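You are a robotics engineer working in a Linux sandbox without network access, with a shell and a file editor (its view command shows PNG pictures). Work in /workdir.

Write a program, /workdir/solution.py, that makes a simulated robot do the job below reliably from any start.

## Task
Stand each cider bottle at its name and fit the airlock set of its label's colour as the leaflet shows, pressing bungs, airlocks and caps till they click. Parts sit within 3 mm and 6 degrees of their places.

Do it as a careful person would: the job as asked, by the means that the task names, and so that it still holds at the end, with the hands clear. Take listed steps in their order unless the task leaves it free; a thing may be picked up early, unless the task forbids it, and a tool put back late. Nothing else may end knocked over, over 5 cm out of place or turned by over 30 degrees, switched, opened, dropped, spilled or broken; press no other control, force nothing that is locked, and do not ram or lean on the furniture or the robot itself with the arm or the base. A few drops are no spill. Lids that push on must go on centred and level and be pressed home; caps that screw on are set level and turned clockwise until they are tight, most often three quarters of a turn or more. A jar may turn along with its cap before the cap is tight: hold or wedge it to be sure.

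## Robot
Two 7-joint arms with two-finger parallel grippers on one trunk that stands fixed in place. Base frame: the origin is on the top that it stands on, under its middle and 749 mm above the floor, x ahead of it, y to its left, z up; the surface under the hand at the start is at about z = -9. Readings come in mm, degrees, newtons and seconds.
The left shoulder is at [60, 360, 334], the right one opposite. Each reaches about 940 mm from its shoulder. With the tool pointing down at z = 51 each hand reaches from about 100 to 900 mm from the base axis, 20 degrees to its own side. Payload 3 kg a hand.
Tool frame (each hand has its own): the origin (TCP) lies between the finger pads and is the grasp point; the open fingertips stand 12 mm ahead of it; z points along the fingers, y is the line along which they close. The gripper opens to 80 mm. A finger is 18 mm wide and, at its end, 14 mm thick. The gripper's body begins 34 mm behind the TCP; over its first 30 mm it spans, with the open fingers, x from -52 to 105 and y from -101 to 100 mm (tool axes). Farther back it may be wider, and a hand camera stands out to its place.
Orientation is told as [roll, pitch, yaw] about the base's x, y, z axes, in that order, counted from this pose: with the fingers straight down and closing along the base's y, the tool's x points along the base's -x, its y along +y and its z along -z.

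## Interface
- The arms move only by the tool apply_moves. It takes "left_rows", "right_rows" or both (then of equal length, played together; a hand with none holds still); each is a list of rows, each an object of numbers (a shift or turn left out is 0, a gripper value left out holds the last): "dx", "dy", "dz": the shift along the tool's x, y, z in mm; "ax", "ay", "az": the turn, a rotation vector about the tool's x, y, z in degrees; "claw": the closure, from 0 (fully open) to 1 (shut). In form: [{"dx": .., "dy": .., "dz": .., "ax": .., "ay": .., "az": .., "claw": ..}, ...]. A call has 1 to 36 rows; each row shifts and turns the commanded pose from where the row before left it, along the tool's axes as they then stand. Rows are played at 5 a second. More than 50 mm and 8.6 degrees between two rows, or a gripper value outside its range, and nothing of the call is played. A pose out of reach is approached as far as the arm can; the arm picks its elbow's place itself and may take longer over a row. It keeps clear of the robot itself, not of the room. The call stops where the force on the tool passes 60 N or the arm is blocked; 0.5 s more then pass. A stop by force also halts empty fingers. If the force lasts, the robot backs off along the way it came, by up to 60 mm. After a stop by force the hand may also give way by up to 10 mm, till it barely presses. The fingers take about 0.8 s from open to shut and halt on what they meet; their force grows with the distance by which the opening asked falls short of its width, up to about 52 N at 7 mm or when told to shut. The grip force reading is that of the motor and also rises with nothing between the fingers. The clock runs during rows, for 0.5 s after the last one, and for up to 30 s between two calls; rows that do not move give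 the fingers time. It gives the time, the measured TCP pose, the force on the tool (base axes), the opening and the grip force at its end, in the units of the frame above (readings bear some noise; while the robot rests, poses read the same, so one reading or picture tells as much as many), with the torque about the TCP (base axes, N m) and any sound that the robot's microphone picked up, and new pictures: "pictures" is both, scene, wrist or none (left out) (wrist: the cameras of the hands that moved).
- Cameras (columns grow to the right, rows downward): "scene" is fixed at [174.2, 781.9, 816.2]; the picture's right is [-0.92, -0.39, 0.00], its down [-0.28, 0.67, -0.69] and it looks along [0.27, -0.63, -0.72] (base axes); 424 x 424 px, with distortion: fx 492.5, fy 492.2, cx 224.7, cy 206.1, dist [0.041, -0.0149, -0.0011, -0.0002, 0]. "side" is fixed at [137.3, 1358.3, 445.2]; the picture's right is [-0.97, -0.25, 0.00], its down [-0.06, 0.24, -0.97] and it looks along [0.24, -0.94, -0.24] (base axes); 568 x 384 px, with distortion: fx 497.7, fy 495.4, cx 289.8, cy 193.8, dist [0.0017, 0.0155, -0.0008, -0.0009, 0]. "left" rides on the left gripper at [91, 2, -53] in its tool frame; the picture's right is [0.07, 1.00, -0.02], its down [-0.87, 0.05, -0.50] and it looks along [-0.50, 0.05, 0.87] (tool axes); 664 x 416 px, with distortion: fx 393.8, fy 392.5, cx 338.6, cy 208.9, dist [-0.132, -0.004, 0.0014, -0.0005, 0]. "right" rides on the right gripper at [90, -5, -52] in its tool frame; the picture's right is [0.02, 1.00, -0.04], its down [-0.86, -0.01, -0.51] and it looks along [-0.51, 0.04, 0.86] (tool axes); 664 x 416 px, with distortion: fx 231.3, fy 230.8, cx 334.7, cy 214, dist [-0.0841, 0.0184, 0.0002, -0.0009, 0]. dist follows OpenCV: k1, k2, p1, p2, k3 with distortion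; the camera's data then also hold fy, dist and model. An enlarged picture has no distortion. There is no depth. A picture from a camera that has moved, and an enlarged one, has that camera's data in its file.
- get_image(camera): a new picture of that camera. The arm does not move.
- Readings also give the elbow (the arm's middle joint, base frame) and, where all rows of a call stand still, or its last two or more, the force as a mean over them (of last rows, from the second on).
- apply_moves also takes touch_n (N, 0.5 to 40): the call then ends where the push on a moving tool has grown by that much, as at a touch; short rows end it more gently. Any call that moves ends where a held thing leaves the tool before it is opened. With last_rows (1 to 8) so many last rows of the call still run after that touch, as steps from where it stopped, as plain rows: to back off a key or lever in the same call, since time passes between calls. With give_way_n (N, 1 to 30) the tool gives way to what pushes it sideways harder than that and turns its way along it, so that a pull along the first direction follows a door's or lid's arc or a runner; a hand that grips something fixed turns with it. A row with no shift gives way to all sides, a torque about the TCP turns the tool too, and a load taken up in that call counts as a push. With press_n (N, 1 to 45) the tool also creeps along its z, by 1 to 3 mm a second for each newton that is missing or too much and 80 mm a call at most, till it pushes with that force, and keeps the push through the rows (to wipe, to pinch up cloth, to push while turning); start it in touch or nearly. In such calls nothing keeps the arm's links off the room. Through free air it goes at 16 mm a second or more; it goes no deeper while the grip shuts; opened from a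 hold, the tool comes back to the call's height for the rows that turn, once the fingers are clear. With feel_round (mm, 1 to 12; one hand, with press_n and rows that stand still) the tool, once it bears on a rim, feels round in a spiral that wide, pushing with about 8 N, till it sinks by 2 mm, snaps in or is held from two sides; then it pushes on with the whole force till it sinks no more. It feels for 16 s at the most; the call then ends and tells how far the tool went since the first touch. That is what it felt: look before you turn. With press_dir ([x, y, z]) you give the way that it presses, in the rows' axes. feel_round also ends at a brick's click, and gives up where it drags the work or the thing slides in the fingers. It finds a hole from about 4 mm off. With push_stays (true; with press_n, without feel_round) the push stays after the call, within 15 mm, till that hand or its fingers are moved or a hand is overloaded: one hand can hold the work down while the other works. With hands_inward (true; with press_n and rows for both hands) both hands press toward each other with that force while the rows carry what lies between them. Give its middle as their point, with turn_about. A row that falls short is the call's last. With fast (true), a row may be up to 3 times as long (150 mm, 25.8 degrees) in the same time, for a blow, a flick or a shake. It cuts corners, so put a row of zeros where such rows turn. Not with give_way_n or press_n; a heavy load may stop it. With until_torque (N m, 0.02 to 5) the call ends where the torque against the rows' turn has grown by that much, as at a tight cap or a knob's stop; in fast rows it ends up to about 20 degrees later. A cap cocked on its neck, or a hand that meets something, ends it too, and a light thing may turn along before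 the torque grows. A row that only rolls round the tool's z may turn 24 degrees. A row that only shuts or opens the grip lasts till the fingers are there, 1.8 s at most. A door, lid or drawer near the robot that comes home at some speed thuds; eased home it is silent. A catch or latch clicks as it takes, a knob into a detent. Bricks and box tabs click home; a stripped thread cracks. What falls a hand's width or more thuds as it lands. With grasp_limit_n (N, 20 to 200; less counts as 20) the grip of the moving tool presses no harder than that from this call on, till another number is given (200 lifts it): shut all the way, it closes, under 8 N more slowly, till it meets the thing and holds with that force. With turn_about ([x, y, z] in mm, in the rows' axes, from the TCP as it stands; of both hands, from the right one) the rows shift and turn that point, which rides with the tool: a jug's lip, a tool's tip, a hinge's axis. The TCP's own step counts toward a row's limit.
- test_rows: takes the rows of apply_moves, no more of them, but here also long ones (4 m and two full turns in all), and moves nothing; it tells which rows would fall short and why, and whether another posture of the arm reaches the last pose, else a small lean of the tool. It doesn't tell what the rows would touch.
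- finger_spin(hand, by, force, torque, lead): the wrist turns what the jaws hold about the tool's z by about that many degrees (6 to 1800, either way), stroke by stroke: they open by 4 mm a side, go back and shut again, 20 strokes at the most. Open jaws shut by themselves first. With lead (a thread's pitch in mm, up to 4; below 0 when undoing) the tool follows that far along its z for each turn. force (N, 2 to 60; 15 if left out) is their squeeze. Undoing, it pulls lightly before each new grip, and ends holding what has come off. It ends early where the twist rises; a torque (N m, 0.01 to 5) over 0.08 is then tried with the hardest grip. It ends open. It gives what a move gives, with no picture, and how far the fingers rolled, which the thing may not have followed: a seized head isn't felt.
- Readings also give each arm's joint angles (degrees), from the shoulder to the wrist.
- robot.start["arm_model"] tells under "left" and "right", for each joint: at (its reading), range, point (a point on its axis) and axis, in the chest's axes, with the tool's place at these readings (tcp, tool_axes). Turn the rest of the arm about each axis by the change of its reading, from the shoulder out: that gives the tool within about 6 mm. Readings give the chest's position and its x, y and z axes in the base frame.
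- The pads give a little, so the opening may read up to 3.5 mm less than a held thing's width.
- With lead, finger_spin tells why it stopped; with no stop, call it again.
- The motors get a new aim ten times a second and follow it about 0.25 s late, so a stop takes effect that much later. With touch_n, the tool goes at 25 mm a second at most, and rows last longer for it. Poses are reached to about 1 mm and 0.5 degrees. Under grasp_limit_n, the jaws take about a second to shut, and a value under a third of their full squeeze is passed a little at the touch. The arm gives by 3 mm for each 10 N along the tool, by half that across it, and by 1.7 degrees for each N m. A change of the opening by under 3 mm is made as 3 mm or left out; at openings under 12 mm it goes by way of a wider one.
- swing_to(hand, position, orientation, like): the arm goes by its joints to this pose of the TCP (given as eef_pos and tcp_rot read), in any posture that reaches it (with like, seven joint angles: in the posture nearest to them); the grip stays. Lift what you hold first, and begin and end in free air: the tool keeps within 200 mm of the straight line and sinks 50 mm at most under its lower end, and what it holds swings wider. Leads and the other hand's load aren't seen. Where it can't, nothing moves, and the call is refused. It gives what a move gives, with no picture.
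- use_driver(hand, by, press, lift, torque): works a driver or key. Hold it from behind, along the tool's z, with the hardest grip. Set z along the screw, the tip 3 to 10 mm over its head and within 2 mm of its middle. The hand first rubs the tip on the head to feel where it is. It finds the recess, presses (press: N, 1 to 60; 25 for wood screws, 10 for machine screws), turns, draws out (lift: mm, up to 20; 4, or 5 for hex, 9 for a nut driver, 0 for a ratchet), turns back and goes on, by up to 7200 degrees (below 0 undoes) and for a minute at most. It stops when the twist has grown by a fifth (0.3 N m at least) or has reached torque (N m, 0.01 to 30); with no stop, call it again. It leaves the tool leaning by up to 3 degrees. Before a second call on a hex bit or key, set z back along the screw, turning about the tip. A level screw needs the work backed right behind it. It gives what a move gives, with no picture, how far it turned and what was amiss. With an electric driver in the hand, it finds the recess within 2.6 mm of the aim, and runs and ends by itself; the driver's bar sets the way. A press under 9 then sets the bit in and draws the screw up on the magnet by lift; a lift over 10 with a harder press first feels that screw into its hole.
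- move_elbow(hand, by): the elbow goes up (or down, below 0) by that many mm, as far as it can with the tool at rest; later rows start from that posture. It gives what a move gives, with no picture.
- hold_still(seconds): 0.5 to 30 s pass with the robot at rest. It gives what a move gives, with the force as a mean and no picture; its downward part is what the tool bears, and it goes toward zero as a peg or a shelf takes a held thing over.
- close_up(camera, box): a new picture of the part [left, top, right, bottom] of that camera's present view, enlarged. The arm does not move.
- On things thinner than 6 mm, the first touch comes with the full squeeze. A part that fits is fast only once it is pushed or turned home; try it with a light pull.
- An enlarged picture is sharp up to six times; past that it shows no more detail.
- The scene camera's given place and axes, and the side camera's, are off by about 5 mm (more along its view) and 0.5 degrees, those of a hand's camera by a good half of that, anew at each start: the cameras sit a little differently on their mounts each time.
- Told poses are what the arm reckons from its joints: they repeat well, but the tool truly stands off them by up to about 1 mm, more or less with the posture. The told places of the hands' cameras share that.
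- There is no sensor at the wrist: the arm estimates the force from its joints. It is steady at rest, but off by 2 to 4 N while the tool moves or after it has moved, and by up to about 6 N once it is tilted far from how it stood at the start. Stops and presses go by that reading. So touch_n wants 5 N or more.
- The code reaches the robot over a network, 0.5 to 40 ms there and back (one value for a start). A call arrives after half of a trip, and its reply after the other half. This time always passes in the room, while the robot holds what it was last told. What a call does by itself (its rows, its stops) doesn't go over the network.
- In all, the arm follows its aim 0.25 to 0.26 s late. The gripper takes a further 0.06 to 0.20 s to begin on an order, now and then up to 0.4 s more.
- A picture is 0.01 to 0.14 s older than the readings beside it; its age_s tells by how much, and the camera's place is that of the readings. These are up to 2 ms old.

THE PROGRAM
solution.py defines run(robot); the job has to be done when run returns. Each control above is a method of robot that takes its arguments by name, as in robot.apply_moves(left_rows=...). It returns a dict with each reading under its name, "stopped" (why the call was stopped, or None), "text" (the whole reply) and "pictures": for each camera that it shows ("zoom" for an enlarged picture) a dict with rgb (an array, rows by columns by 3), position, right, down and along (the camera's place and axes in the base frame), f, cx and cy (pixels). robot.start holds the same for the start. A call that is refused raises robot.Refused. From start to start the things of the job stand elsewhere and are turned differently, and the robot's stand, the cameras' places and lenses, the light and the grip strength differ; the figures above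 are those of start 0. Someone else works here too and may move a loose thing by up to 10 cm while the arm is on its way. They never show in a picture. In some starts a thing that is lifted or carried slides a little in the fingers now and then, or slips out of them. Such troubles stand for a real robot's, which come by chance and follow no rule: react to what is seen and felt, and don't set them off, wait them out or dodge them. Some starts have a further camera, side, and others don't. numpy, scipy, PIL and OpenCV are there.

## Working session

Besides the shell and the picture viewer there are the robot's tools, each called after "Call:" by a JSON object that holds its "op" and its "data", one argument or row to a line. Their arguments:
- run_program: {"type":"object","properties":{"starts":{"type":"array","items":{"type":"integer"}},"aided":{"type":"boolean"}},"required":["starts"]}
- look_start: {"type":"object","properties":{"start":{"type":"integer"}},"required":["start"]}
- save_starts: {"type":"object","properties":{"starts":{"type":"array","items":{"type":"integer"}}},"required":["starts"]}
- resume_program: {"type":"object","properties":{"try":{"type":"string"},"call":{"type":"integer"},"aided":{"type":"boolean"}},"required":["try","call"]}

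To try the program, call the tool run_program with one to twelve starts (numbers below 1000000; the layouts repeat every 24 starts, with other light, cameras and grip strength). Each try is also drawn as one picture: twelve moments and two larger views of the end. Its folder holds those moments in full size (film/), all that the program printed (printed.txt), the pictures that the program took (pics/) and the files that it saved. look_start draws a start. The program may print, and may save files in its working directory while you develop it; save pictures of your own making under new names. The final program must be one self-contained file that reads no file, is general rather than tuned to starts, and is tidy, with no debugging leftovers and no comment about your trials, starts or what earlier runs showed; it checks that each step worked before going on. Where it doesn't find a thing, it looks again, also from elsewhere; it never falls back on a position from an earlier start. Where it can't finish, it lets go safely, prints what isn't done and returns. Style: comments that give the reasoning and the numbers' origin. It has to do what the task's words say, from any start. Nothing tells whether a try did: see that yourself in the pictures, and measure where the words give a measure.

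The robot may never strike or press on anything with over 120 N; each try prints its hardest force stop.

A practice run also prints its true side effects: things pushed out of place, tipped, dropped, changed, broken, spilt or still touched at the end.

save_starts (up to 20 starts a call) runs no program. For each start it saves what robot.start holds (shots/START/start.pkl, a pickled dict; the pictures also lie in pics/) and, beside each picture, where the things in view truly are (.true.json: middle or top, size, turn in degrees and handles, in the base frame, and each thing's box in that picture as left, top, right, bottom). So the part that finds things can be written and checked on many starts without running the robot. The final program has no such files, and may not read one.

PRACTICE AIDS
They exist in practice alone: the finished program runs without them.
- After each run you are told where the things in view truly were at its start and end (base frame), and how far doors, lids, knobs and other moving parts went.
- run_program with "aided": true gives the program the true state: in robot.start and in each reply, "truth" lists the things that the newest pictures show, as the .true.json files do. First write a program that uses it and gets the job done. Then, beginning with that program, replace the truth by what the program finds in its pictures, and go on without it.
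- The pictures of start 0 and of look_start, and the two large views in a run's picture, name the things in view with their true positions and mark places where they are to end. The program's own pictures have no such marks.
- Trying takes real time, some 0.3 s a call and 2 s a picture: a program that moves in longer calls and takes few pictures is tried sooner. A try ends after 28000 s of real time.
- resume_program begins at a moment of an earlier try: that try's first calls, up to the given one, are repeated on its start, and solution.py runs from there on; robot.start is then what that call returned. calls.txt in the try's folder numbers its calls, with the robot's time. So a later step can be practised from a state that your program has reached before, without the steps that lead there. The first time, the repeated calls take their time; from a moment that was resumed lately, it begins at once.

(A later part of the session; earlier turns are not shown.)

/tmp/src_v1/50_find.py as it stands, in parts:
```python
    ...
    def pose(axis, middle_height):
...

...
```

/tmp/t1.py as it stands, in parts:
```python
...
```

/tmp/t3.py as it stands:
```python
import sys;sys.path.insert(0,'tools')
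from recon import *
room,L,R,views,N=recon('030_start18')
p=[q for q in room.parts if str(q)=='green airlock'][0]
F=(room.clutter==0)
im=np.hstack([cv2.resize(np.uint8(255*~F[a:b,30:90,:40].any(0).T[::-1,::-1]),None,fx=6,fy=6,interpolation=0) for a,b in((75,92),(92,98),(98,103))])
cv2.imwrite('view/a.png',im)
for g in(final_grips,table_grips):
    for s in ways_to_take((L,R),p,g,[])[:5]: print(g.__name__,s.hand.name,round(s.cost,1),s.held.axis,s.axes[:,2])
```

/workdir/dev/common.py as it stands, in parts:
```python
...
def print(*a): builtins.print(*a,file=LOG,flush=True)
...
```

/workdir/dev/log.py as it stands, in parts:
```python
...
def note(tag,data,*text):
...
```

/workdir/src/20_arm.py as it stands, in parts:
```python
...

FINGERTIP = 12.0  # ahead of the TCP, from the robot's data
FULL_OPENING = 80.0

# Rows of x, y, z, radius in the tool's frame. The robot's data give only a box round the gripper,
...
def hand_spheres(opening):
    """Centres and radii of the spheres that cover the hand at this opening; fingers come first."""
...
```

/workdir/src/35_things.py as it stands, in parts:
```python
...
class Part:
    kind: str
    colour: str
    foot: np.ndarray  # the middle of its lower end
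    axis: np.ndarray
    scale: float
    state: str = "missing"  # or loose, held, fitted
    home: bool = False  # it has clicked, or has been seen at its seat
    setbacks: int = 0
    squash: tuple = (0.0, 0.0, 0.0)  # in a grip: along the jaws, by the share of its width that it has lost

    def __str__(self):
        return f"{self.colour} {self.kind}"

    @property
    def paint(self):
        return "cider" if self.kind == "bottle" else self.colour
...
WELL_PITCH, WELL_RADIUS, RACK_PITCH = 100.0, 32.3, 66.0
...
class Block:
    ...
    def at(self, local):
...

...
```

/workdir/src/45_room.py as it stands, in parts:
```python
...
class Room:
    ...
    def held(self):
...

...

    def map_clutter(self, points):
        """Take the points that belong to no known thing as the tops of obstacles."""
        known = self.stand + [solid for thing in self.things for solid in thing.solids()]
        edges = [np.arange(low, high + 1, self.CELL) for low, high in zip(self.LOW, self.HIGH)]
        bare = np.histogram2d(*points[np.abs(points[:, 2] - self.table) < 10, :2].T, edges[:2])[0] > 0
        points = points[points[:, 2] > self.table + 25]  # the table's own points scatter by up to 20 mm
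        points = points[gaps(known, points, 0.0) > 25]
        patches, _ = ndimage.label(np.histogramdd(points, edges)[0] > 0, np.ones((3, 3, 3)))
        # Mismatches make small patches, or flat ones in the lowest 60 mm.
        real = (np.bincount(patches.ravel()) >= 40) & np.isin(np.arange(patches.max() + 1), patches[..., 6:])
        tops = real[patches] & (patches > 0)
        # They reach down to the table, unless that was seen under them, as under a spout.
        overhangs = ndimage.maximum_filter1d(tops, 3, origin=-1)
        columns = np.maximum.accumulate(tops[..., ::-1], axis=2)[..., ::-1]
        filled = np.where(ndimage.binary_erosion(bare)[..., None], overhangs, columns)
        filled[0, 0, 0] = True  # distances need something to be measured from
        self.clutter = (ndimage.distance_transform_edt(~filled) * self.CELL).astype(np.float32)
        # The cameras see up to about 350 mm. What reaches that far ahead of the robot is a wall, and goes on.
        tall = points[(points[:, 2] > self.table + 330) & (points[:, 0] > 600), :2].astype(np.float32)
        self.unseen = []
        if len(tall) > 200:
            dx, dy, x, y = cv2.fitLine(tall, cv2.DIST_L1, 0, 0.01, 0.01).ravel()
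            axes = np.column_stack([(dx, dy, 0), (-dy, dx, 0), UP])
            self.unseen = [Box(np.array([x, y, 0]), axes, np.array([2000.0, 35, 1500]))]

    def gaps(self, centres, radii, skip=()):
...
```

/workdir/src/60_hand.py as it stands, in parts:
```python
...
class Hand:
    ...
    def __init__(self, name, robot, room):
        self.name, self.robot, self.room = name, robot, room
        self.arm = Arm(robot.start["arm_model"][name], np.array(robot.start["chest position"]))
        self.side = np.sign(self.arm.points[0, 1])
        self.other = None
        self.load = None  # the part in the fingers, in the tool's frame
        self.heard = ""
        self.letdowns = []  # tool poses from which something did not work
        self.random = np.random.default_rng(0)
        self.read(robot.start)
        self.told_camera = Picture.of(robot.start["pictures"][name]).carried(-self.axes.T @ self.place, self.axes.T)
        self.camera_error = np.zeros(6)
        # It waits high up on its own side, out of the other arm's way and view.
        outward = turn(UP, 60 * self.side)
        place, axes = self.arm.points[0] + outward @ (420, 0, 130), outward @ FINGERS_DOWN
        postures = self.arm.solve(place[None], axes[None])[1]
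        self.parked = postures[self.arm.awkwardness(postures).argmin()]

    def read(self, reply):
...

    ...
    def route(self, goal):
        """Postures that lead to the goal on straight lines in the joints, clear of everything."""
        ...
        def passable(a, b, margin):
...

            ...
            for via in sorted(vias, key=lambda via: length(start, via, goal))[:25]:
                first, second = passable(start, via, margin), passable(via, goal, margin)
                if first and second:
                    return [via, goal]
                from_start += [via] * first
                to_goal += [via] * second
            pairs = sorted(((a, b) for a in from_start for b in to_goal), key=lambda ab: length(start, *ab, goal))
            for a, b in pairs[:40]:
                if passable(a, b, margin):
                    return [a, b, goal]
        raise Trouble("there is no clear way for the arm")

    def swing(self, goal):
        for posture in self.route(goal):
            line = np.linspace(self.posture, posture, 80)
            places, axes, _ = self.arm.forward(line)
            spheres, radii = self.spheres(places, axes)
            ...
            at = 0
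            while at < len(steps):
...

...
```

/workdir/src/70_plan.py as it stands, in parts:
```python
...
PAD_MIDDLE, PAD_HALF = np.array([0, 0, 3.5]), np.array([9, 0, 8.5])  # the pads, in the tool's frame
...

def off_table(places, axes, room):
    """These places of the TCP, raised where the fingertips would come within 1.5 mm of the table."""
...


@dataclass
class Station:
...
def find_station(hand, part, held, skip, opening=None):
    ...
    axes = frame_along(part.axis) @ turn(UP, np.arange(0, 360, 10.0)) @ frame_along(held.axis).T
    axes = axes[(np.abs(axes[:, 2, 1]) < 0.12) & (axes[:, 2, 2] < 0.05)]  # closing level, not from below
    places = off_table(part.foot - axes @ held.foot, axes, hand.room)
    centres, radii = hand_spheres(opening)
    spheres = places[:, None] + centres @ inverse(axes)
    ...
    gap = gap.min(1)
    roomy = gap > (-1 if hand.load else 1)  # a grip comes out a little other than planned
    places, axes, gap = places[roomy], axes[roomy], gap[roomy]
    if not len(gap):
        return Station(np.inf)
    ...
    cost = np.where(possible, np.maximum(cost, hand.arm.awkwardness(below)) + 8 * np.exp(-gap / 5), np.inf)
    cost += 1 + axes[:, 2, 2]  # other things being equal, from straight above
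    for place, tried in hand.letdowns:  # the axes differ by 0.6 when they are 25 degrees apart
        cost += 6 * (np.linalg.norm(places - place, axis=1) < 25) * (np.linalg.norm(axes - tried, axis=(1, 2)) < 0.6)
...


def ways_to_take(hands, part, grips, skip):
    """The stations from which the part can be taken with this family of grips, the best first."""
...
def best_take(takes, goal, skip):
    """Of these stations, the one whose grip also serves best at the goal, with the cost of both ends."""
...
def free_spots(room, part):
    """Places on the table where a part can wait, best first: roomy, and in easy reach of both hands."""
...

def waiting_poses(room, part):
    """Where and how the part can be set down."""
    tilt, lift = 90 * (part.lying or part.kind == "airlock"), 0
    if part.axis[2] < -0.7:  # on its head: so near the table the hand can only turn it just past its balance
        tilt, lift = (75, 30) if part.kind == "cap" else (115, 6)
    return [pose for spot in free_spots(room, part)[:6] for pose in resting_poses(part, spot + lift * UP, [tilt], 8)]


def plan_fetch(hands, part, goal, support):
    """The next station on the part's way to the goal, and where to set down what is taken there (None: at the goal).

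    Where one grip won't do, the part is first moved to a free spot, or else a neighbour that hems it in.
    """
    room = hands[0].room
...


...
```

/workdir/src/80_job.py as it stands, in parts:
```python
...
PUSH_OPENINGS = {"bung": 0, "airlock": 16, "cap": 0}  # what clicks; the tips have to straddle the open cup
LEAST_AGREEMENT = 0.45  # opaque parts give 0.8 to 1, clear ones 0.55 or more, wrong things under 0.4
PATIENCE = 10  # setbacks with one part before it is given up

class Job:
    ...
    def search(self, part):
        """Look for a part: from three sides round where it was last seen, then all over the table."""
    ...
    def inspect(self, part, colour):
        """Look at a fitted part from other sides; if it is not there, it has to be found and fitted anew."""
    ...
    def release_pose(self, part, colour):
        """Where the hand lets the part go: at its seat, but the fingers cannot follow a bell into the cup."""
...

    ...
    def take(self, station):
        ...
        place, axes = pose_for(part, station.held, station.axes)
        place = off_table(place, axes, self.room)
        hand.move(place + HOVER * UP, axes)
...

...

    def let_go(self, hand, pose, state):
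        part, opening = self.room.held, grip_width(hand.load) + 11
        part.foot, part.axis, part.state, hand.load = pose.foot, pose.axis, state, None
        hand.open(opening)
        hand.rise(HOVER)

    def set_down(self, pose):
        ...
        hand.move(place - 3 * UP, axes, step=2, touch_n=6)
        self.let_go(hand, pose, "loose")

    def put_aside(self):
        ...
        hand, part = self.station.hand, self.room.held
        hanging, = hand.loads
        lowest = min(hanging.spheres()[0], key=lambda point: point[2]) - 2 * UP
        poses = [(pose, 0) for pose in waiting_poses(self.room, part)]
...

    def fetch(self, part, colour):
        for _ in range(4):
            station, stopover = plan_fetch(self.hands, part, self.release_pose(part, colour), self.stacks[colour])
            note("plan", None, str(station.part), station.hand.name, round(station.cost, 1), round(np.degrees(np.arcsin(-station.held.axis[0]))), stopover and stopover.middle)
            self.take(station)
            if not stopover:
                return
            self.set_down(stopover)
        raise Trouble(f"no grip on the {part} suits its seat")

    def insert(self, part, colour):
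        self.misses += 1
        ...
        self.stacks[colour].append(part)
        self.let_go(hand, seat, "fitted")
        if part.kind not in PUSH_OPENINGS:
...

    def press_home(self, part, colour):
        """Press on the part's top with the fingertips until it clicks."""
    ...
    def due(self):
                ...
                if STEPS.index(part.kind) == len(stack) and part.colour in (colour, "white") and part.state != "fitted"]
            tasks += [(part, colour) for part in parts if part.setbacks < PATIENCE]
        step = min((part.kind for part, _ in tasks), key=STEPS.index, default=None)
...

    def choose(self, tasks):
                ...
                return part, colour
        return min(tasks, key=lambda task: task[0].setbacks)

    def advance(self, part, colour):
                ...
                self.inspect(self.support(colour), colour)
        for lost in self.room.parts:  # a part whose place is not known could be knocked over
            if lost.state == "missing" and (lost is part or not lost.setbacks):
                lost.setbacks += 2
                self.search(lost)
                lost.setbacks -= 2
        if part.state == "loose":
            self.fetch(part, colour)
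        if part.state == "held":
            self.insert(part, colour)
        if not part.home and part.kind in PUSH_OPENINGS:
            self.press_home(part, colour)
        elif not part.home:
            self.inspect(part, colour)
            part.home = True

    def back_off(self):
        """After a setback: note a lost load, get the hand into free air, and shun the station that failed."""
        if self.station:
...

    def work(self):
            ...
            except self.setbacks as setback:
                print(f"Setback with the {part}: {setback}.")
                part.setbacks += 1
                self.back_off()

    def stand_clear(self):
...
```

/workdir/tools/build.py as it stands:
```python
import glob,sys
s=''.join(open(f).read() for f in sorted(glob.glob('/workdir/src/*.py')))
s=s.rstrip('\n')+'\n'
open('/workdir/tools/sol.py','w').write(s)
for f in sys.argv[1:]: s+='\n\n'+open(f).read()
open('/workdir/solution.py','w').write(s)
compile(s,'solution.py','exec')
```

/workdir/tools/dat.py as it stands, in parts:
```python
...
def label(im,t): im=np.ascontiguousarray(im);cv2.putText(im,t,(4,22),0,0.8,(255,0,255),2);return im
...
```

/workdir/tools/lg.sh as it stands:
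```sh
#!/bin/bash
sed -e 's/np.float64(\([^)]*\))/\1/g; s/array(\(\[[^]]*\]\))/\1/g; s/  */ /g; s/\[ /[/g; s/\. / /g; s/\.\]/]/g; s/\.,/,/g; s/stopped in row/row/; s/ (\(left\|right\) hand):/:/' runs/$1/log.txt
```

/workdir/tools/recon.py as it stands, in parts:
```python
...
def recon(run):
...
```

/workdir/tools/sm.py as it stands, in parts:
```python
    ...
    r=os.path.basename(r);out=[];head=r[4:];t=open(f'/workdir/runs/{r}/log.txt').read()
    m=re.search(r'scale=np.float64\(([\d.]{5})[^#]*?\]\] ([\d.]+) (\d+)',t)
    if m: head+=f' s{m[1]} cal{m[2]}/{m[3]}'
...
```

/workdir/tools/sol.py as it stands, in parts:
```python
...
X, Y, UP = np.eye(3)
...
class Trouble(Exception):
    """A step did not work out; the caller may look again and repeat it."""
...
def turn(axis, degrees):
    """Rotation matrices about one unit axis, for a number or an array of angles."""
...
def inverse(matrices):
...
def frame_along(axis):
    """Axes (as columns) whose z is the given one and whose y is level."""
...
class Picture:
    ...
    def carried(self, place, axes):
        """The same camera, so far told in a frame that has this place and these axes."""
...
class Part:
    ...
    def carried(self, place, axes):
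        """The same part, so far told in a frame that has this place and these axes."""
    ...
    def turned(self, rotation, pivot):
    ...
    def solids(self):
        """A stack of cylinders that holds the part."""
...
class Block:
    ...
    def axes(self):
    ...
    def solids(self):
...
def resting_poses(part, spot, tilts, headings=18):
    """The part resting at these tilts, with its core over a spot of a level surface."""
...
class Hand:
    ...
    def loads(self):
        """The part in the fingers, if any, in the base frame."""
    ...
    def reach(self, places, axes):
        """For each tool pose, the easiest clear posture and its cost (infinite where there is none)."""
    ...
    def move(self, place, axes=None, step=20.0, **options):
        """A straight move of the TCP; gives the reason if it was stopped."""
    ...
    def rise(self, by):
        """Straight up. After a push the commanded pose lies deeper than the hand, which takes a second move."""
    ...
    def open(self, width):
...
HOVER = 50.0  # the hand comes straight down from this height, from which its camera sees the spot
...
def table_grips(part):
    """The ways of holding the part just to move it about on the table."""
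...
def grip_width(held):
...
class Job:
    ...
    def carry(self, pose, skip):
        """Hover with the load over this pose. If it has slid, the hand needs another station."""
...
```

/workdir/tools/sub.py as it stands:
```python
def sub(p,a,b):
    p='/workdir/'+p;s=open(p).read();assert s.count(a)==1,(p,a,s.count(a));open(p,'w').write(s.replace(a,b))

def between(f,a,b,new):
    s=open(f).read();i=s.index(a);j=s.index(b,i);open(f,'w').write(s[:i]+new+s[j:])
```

View /workdir/view/a.png

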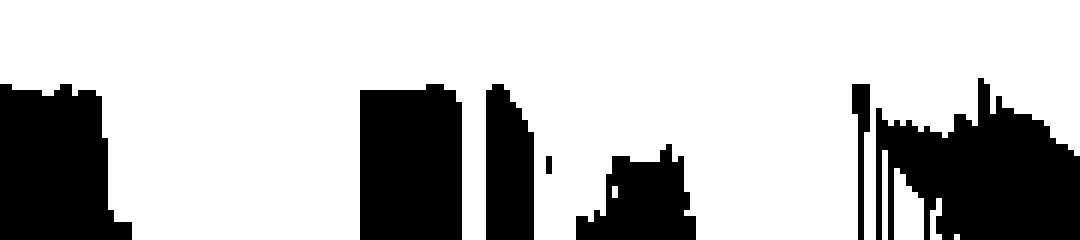

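```bash
cd /workdir && python3 - <<'E'
import sys;sys.path.insert(0,'tools')
from sub import sub,between
f='src/45_room.py'
between(f,'    def map_clutter(self, points):','        filled[0, 0, 0] = True','''    def map_clutter(self, points):
        """Take the points that belong to no known thing as the tops of obstacles."""
        known = self.stand + [solid for thing in self.things for solid in thing.solids()]
        points = points[points[:, 2] > self.table + 25]  # the table's own points scatter by up to 20 mm
        points = points[gaps(known, points, 0.0) > 25]
        edges = [np.arange(low, high + 1, self.CELL) for low, high in zip(self.LOW, self.HIGH)]
        patches, _ = ndimage.label(np.histogramdd(points, edges)[0] > 0, np.ones((3, 3, 3)))
        # Mismatches make small patches, or flat ones in the lowest 60 mm.
        real = (np.bincount(patches.ravel()) >= 40) & np.isin(np.arange(patches.max() + 1), patches[..., 6:])
        tops = real[patches] & (patches > 0)
        # What is 70 mm wide stands on the table. What is narrower, like a spout, may have room under it.
        wide = ndimage.maximum_filter(ndimage.minimum_filter(ndimage.grey_closing(tops.any(2), 3), 7), 13)
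        columns = np.maximum.accumulate(tops[..., ::-1], axis=2)[..., ::-1]
        filled = np.where(wide[..., None], columns, ndimage.maximum_filter1d(tops, 3, origin=-1))
''')
f='src/70_plan.py'
between(f,'def off_table(','@dataclass','''def lift_needed(places, axes, opening, room):
    """By how much these poses have to be raised to keep the fingertips 1.5 mm off the table."""
    corner = PAD_HALF + (opening / 2 + FINGER_THICKNESS) * Y
    lowest = places[..., 2] + axes[..., 2, :] @ PAD_MIDDLE - np.abs(axes[..., 2, :]) @ corner
    return np.maximum(room.table + 1.5 - lowest, 0)


''')
between(f,'    axes = axes[(np.abs(axes[:, 2, 1])','    centres, radii = hand_spheres(opening)','''    axes = axes[(np.abs(axes[:, 2, 1]) < 0.36) & (axes[:, 2, 2] < 0.05)]  # closing within 20 degrees of level
    places = part.foot - axes @ held.foot
    lift = lift_needed(places, axes, opening, hand.room)
    places[:, 2] += lift
''')
sub(f,'''    roomy = gap > (-1 if hand.load else 1)  # a grip comes out a little other than planned
''','''    roomy = gap > (-1 if hand.load else 1)  # a grip comes out a little other than planned
    roomy &= (lift < 6) | (np.abs(axes[:, 2, 1]) < 0.12)
''')
sub(f,'''    cost += 1 + axes[:, 2, 2]  # other things being equal, from straight above
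''','''    cost += 1 + axes[:, 2, 2] + 15 * np.abs(axes[:, 2, 1])  # if at all possible from above, and closing level
''')
sub('src/20_arm.py','''FINGERTIP = 12.0  # ahead of the TCP, from the robot's data
FULL_OPENING = 80.0
''','''FINGERTIP, FINGER_THICKNESS, FULL_OPENING = 12.0, 14.0, 80.0  # from the robot's data
''')
sub('src/80_job.py','place = off_table(place, axes, self.room)','place[2] += lift_needed(place, axes, station.opening, self.room)')
f='src/60_hand.py'
sub(f,'''        self.read(robot.start)
''','''        self.read(robot.start)
        self.came_from = self.posture
''')
sub(f,'''                if passable(a, b, margin):
                    return [a, b, goal]
''','''                if passable(a, b, margin):
                    return [a, b, goal]
        if passable(start, self.came_from, 3):  # out of a tight spot by the way that led into it
            for rest in [[goal]] + [[via, goal] for via in to_goal[:40]]:
                if passable(self.came_from, rest[0], 9):
                    return [self.came_from] + rest
''')
sub(f,'''        for posture in self.route(goal):
''','''        for posture in self.route(goal):
            self.came_from = self.posture
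''')
E
python3 tools/build.py; python3 /tmp/t3.py; python3 /tmp/t1.py | grep -v '^[04]0* \['; python3 /tmp/t3.py >/dev/null
```

```text
table_grips right 15.8 [0. 1. 0.] [ 0.71  0.3  -0.64]
[Box(middle=array([ 875.24, -180.39,    0.  ]), axes=array([[ 0.3 , -0.95,  0.  ],
       [ 0.95,  0.3 ,  0.  ],
       [ 0.  ,  0.  ,  1.  ]]), half=array([2000.,   35., 1500.]))]
there is no clear way for the arm
2.099043130874634
there is no clear way for the arm
1.7445921897888184
```

View /workdir/view/a.png

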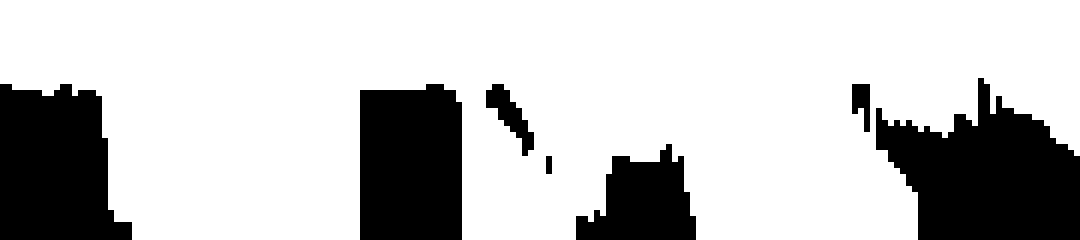

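```bash
cd /workdir && cat > /tmp/t4.py <<'E'
import sys;sys.path.insert(0,'tools')
from recon import *
room,L,R,views,N=recon('030_start18')
p=[q for q in room.parts if str(q)=='green airlock'][0]
print(p.foot,p.axis)
hand=R
for held,c in table_grips(p):
    opening=grip_width(held)+11
    axes = frame_along(p.axis) @ turn(UP, np.arange(0, 360, 10.0)) @ frame_along(held.axis).T
    axes = axes[(np.abs(axes[:, 2, 1]) < 0.52) & (axes[:, 2, 2] < 0.05)]
    places = p.foot - axes @ held.foot
    lift = lift_needed(places, axes, opening, hand.room);places[:,2]+=lift
    centres, radii = hand_spheres(opening)
    spheres = places[:, None] + centres @ inverse(axes)
    g0=room.gaps(spheres,radii,[p]);gap = np.min([hand.room.gaps(spheres + rise * UP, radii, [p]) for rise in (0, 12, 28, HOVER)], 0)
    k=np.argsort(-gap.min(1))[:2]
    for i in k:
        if gap[i].min()>-12: print(held.axis,round((PAD_MIDDLE-held.foot)@held.axis),'z',axes[i,:,2],'roll',axes[i,2,1].round(2),'lift',lift[i].round(1),'g0',g0[i].min().round(),'g',gap[i].min().round(),centres[gap[i].argmin()],hand.reach(places[i:i+1]+HOVER*UP,axes[i:i+1])[1])
E
python3 /tmp/t4.py
```

```text
[ 718.02 -311.86   14.59] [ 0.39 -0.92  0.  ]
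[0.87 0.   0.5 ] 70 z [ 0.47 -0.34 -0.81] roll -0.34 lift 8.5 g0 5.0 g 3.0 [  0. -76. -72.] [inf]
[0.87 0.   0.5 ] 70 z [ 0.59 -0.29 -0.75] roll -0.5 lift 13.3 g0 10.0 g -1.0 [  0. -76. -72.] [1.55]
[0.97 0.   0.26] 38 z [ 0.55 -0.05 -0.84] roll -0.5 lift 12.1 g0 10.0 g 7.0 [  0. -76. -72.] [0.62]
[0.97 0.   0.26] 38 z [ 0.41 -0.11 -0.91] roll -0.34 lift 7.2 g0 7.0 g 7.0 [-41. -12. -75.] [0.86]
[0.97 0.   0.26] 70 z [ 0.26 -0.17 -0.95] roll -0.17 lift 1.6 g0 2.0 g -5.0 [  0.   -50.67 -72.  ] [inf]
[0.97 0.   0.26] 70 z [ 0.41 -0.11 -0.91] roll -0.34 lift 7.2 g0 11.0 g -11.0 [  0. -76. -72.] [0.38]
[ 1.  0. -0.] 38 z [ 0.16  0.07 -0.98] roll -0.17 lift 0.0 g0 1.0 g 1.0 [  68.    0. -115.] [inf]
[ 1.  0. -0.] 38 z [ 0.31  0.13 -0.94] roll -0.34 lift 5.3 g0 12.0 g -5.0 [  0. -76. -72.] [0.28]
[ 0.97  0.   -0.26] 38 z [ 0.05  0.3  -0.95] roll -0.17 lift 1.6 g0 -6.0 g -12.0 [  0.   -50.67 -72.  ] [0.78]
[0. 1. 0.] 52 z [ 0.71  0.3  -0.64] roll 0.0 lift 0.0 g0 5.0 g 5.0 [ -9. -91. -45.] [4.29]
[0. 1. 0.] 52 z [-0.92 -0.39  0.  ] roll 0.0 lift 0.0 g0 4.0 g 4.0 [   0.    0. -135.] [inf]
[-0. -1. -0.] 52 z [-0.92 -0.39  0.  ] roll -0.0 lift 0.0 g0 4.0 g 4.0 [   0.    0. -135.] [inf]
[-0. -1. -0.] 52 z [-0.91 -0.38 -0.17] roll -0.0 lift 0.0 g0 4.0 g -2.0 [ 95.   0. -64.] [inf]
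```

```bash
cd /workdir && sed -i 's/roomy &= (lift < 6) | /roomy \&= (lift < 8) | /' src/70_plan.py && python3 tools/build.py && cat > /tmp/t5.py <<'E'
import sys;sys.path.insert(0,'tools')
from recon import *
room,L,R,views,N=recon('030_start18')
for kind in ('cap','bung','bell'):
  p=[q for q in room.parts if q.kind==kind][0]
  sp=free_spots(room,p)
  q=next(resting_poses(p,sp[0],[180]));p.foot,p.axis=q.foot,q.axis
  takes=ways_to_take((L,R),p,table_grips,[])
  print(kind,[(s.hand.name[0],round(s.cost,1),round(np.degrees(np.arcsin(s.held.axis[0])))) for s in takes if abs(s.held.axis[0])>.5])
  for tilt,lift in((115,6),(90,0),(90,5),(90,10),(69,0),(69,10),(69,20),(60,30),(55,40),(50,50)):
    b=min(((best_take(takes,q,[]),q) for s in sp[:2] for q in resting_poses(p,s+lift*UP,[tilt],8)),key=lambda x:x[0].cost)
    s2=ways_to_take((L,R),b[1],final_grips,[p])
    print(tilt,lift,round(b[0].cost,1),b[0].held and b[0].held.axis,s2 and (round(s2[0].cost,1),s2[0].held.axis))
E
python3 /tmp/t5.py | sed 's/np.float64//g'
```

```text
cap [('r', (3.9), -35), ('l', (4.0), -35), ('r', (5.3), -43), ('l', (5.4), -43), ('r', (9.0), -49), ('l', (9.2), -49)]
115 6 2.2 [ 0.21 -0.    0.98] []
90 0 inf None ((6.7), array([-0.68,  0.  , -0.73]))
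90 5 inf None ((6.3), array([-0.68,  0.  , -0.73]))
90 10 10.5 [ 0.45 -0.    0.89] []
69 0 inf None ((4.0), array([-0.34,  0.  , -0.94]))
69 10 inf None ((3.3), array([-0.34,  0.  , -0.94]))
69 20 inf None ((3.1), array([-0.34,  0.  , -0.94]))
60 30 inf None ((2.0), array([-0.21,  0.  , -0.98]))
55 40 inf None ((1.9), array([-0.21,  0.  , -0.98]))
50 50 inf None ((0.5), array([ 0.,  0., -1.]))
bung [('l', (3.4), -35), ('r', (3.7), -35), ('l', (4.8), -43), ('r', (5.4), -43), ('l', (5.9), -49), ('r', (7.1), 35), ('l', (7.1), 35), ('r', (7.5), -49), ('l', (7.8), -55), ('r', (10.1), -55), ('l', (13.9), -62), ('r', (15.1), -62)]
115 6 2.6 [ 0.34 -0.    0.94] []
90 0 18.6 [-0.88 -0.    0.47] []
90 5 15.8 [-0.88 -0.    0.47] []
90 10 12.9 [ 0.57 -0.    0.82] []
69 0 inf None ((6.6), array([-0.68,  0.  , -0.73]))
69 10 inf None ((5.5), array([-0.57,  0.  , -0.82]))
69 20 inf None ((4.5), array([-0.45,  0.  , -0.89]))
60 30 inf None ((2.3), array([-0.21,  0.  , -0.98]))
55 40 inf None ((0.8), array([ 0.,  0., -1.]))
50 50 inf None ((0.6), array([ 0.,  0., -1.]))
bell [('l', (4.6), -35), ('l', (5.3), -43), ('l', (6.3), -49), ('r', (6.7), -35), ('r', (7.0), 35), ('l', (7.8), -55), ('l', (8.5), 35), ('r', (10.2), -43), ('l', (11.4), -62)]
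115 6 6.7 [ 0.21 -0.    0.98] []
90 0 16.6 [-0.88 -0.    0.47] []
90 5 14.5 [-0.88 -0.    0.47] []
90 10 12.8 [-0.88 -0.    0.47] []
69 0 inf None ((11.5), array([-0.88,  0.  , -0.47]))
69 10 inf None ((9.0), array([-0.88,  0.  , -0.47]))
69 20 inf None ((8.4), array([-0.88,  0.  , -0.47]))
60 30 inf None ((6.5), array([-0.75,  0.  , -0.66]))
55 40 inf None ((5.0), array([-0.57,  0.  , -0.82]))
50 50 inf None ((3.5), array([-0.34,  0.  , -0.94]))
```

```bash
cd /workdir && sed -i "s/for kind in ('cap','bung','bell')/for kind in ('cap',)/; s/in((115,6).*):$/in((90,8),(85,15),(62,40),(62,50),(61,60),(58,60),(55,70),(55,80),(50,90)):/" /tmp/t5.py && python3 /tmp/t5.py | sed 's/np.float64//g'; grep -l "tip .* cap" runs/030*/log.txt; tools/lg.sh 030_start16 | grep -A60 "tip .* cap" | cut -c1-170 | grep -v "^ [0-9]* apply" | head -30
```

```text
cap [('r', (3.9), -35), ('l', (4.0), -35), ('r', (5.3), -43), ('l', (5.4), -43), ('r', (9.0), -49), ('l', (9.2), -49)]
90 8 inf None ((6.2), array([-0.68,  0.  , -0.73]))
85 15 12.1 [ 0.45 -0.    0.89] []
62 40 inf None ((2.0), array([-0.21,  0.  , -0.98]))
62 50 inf None ((2.0), array([-0.21,  0.  , -0.98]))
61 60 inf None ((2.0), array([-0.21,  0.  , -0.98]))
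58 60 inf None ((1.9), array([ 0.21,  0.  , -0.98]))
55 70 inf None ((0.6), array([ 0.,  0., -1.]))
55 80 inf None ((0.6), array([ 0.,  0., -1.]))
50 90 inf None ((0.5), array([ 0.,  0., -1.]))
runs/030_start10/log.txt
runs/030_start16/log.txt
runs/030_start18/log.txt
runs/030_start19/log.txt
runs/030_start21/log.txt
runs/030_start22/log.txt
Setback SAB: tip yellow cap 105 11.5
#110 measure yellow cap [-0.6 -0.9 0.1] 0 1.0 | err [-0 -0.2 -0.5] prior [0.6 0.7 -0.5] tilt 0
#111 load yellow cap [-1.1 0.5 1.2] 2.4 0.81 | err [0.7 1.8 -1.6] prior [0.1 0.9 -0.3] tilt -0
Setback with the yellow cap: sabotage.
#112 search yellow cap 0 0.97 [401 125.3 -2.5] [0 0 1] 
#113 examine yellow cap 3 0.83 [399.6 124.3 -1.1] [-0 0 -1] 
#114 plan yellow cap left 11.8 -27 [400 40 41.8] 
#115 measure yellow cap [0.8 -1.3 -0.4] 0 1.0 | err [1.4 -1.1 0.6] prior [0.6 0.3 0.9] tilt 0
#116 load yellow cap [0.2 -0.1 0.1] 0.7 1.0 | err [-0.1 0.9 1.3] prior [-0.2 1 1.1] tilt -0
#117 plan yellow cap left 4.7 20 None 
#118 measure yellow cap [-1.6 -1.6 -0 ] 0 0.0 | err [1.4 38.4 43.8] prior [3 40 43.8] tilt 105
Setback with the yellow cap: the yellow cap is not where it was.
#119 search yellow cap 0 0.96 [398.3 0 -2.5] [0 0 1] 
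#120 examine yellow cap 3 0.99 [398.3 -0.2 -1.8] [0 0 -1] 
#121 plan yellow cap left 11.9 -27 [400 40 41.8] 
#122 measure yellow cap [-0.1 -0.2 -0.1] 0 1.0 | err [1.1 -0.4 0.1] prior [1.3 -0.2 0.2] tilt 0
#123 load yellow cap [0.5 -0 -0.6] 0.6 1.0 | err [0.3 0.3 1.2] prior [0.3 -0.1 0.6] tilt 0
#124 plan yellow cap right 4.9 12 None 
#125 measure yellow cap [-2.6 -9.8 0 ] 0 0.08 | err [-1.6 26.2 43.8] prior [1 36 43.8] tilt 105
Setback with the yellow cap: the yellow cap is not where it was.
#126 search yellow cap 0 0.94 [400 5.3 -2.5] [0 0 1] 
#127 examine yellow cap 3 0.76 [399.4 4.8 -1.9] [0 -0 -1] 
#128 plan yellow cap left 12.0 -27 [400 40 41.8] 
#129 measure yellow cap [-0.3 -0.6 -0.1] 0 1.0 | err [0.1 0.2 -0 ] prior [0.4 0.8 0.1] tilt 0
```

```bash
cd /workdir && python3 - <<'E'
import sys;sys.path.insert(0,'tools')
from sub import sub,between
f='src/70_plan.py'
between(f,'def waiting_poses(','def plan_fetch','''def waiting_poses(room, part):
    """Where and how the part can be set down; the state is "missing" where it will then tip over."""
    spots, tilt, state = free_spots(room, part)[:6], 90 * (part.lying or part.kind == "airlock"), "loose"
    # Near the table the hand turns what stands on its head by some 70 degrees at the most, enough to tip
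    # a bung or a bell. A cap has to be stood on its rim, for which the rack's top gives the room.
    if part.axis[2] < -0.7 and part.kind == "cap":
        spots, tilt = [room.rack.at(side * RACK_PITCH / 2 * X) for side in (-1, 1)], 90
    elif part.axis[2] < -0.7:
        spots, tilt, state = [spot + 6 * UP for spot in spots], 115, "missing"
    return [replace(pose, state=state) for spot in spots for pose in resting_poses(part, spot, [tilt], 8)]


''')
f='src/80_job.py'
sub(f,'''    def let_go(self, hand, pose, state):
        part, opening = self.room.held, grip_width(hand.load) + 11
        part.foot, part.axis, part.state, hand.load = pose.foot, pose.axis, state, None
''','''    def let_go(self, hand, pose):
        part, opening = self.room.held, grip_width(hand.load) + 11
        part.foot, part.axis, part.state, hand.load = pose.foot, pose.axis, pose.state, None
''')
sub(f,'self.let_go(hand, pose, "loose")','self.let_go(hand, pose)')
sub(f,'self.let_go(hand, seat, "fitted")','self.let_go(hand, replace(seat, state="fitted"))')
sub(f,'''        hanging, = hand.loads
''','''        hanging = replace(hand.loads[0], state="missing")
''')
between(f,'    def fetch(self','    def insert(self','''    def fetch(self, part, colour):
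        """Take the part with a grip that suits its seat, or else move it or a neighbour so that one will."""
        station, stopover = plan_fetch(self.hands, part, self.release_pose(part, colour), self.stacks[colour])
        note("plan", None, str(station.part), station.hand.name, round(station.cost, 1), round(np.degrees(np.arcsin(-station.held.axis[0]))), stopover and stopover.middle)
        self.take(station)
        if stopover:
            self.set_down(stopover)

''')
between(f,'        for lost in self.room.parts:  # a part whose','    def back_off','''        for lost in self.room.parts:  # a part whose place is not known could be knocked over
            if lost.state == "missing" and (lost is part or not lost.attempts):
                lost.attempts += 2  # a search in vain is long, and counts for more
                self.search(lost)
                lost.attempts -= 2
        if part.state == "loose":
            self.fetch(part, colour)
        if part.state == "held":
            self.insert(part, colour)
        if part.state == "fitted" and not part.home:
            if part.kind in PUSH_OPENINGS:
                self.press_home(part, colour)
            else:
                self.inspect(part, colour)
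                part.home = True

''')
sub(f,'''                print(f"Setback with the {part}: {setback}.")
                part.setbacks += 1
                self.back_off()
''','''                print(f"Setback with the {part}: {setback}.")
                self.back_off()
            part.attempts += 1
''')
sub(f,'if part.setbacks < PATIENCE]','if part.attempts < PATIENCE]')
sub(f,'task[0].setbacks)','task[0].attempts)')
sub(f,'PATIENCE = 10  # setbacks with one part before it is given up','PATIENCE = 14  # attempts at one part before it is given up')
sub('src/35_things.py','setbacks: int = 0','attempts: int = 0')
E
grep -n "\.setbacks" src/*.py | grep -v "self.setbacks"; python3 tools/build.py; python3 /tmp/t5.py | head -1; cat tools/dry.py | head -40
```

```text
cap [('r', np.float64(3.9), -35), ('l', np.float64(4.0), -35), ('r', np.float64(5.3), -43), ('l', np.float64(5.4), -43), ('r', np.float64(9.0), -49), ('l', np.float64(9.2), -49)]
import sys;sys.path.insert(0,'tools')
from dat import *
import json,glob
class Rb: pass
def load(s):
    r=Rb();r.start=pickle.load(open(f'shots/{s}/start.pkl','rb'));th={}
    for f in glob.glob(f'shots/{s}/pics/*.true.json'):
        d=json.load(open(f));d=d if isinstance(d,list) else d.get('things',d)
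        for t in d: th[(t['name'],tuple(t.get('centre',())))]=t
    room=Room();room.unseen=[];room.caddy,room.parts,other=truth_things(list(th.values()));room.table=room.caddy.top[2]-32*room.caddy.scale
    room.tabletop=np.ones((185,313),bool)
    for t in other:
        if 'rack' in t['name'] or 'holder' in t['name']: room.rack=Block(RACK_SIZE,np.array(t['centre'])+15*room.caddy.scale*UP,t['yaw'],room.caddy.scale)
    L=Hand('left',r,room);R=Hand('right',r,room);L.other=R;R.other=L
    return room,L,R,other
if __name__=='__main__':
  for s in map(int,sys.argv[1:]):
    room,L,R,other=load(s);C=room.caddy;k=C.scale;t=time.time();res=[];stack={i:[] for i in range(3)}
    for kind,z in(('bottle',4),('bung',140),('airlock',146),('bell',206),('cap',220)):
        for i,col in ((1,'yellow'),(0,'green'),(2,'red')):
            ps=[p for p in room.parts if p.kind==kind and p.state=='loose' and (p.colour==col or kind=='bell')]
            if not ps: res.append('--');continue
            p=ps[0];g=replace(p,foot=C.at(((i-1)*100,0,z-32)),axis=UP)
            try:
                st,so=plan_fetch((L,R),p,g,stack[i]);res.append(f'{st.hand.name[0]}{st.cost:.0f}/{np.degrees(np.arcsin(-st.held.axis[0])):.0f}'+'*'*bool(so)+'N'*(st.part is not p))
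            except Trouble:
                res.append('INF');print('  ',s,p,p.middle.round(),p.axis,'goal',g.foot.round(),len(ways_to_take((L,R),p,table_grips,[])),len(ways_to_take((L,R),g,final_grips,[p]+stack[i])))
            p.foot,p.axis,p.state=g.foot-(30*UP if kind=='bell' else 0),UP,'fitted';stack[i].append(p)
    print(s,f'{time.time()-t:.0f}s',' '.join(res))
```

```bash
cd /workdir && cat > dev/exp6.py <<'E'
_fetch=Job.fetch;DONE=set()
def fetch(J,p,colour):
    room=J.room
    if p.kind in('bottle','cap') and p.kind not in DONE and sum(q.kind==p.kind for q in J.fitted)==1:
        DONE.add(p.kind)
        tilt,lift={'bottle':(0,0),'cap':(105,30)}[p.kind]
        takes=ways_to_take(J.hands,p,table_grips,[])
        st,pose=min(((best_take(takes,q,[]),q) for sp in free_spots(room,p)[:2] for q in resting_poses(p,sp+lift*UP,[tilt],8)),key=lambda x:x[0].cost)
        print('Setback SAB: tip',p,tilt,round(st.cost,1))
        J.take(st)
        if p.kind=='cap': J.set_down(pose)
        else:
            h=J.carry(pose,[]);h.move(h.place-35*UP);b=h.loads[0];best=None
            for sg in(1,-1):
                R=turn(h.axes[:,1],sg*38.);pl=b.foot+R@(h.place-b.foot)+8*UP;ax=R@h.axes
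                g=room.gaps(*b.turned(turn(h.axes[:,1],sg*90.),b.foot).carried(15*UP,np.eye(3)).spheres()).min()+room.gaps(*h.spheres(pl[None],ax[None])).min()
                if best is None or g>best[0]: best=(g,pl,ax)
            h.move(best[1],best[2],step=12);p.foot,h.load=b.foot,None;h.open(60);h.rise(60)
        p.state='missing';raise Trouble('sabotage')
    return _fetch(J,p,colour)
Job.fetch=fetch
E
python3 tools/build.py dev/common.py dev/log.py dev/exp6.py
```

```text
(no output)
```

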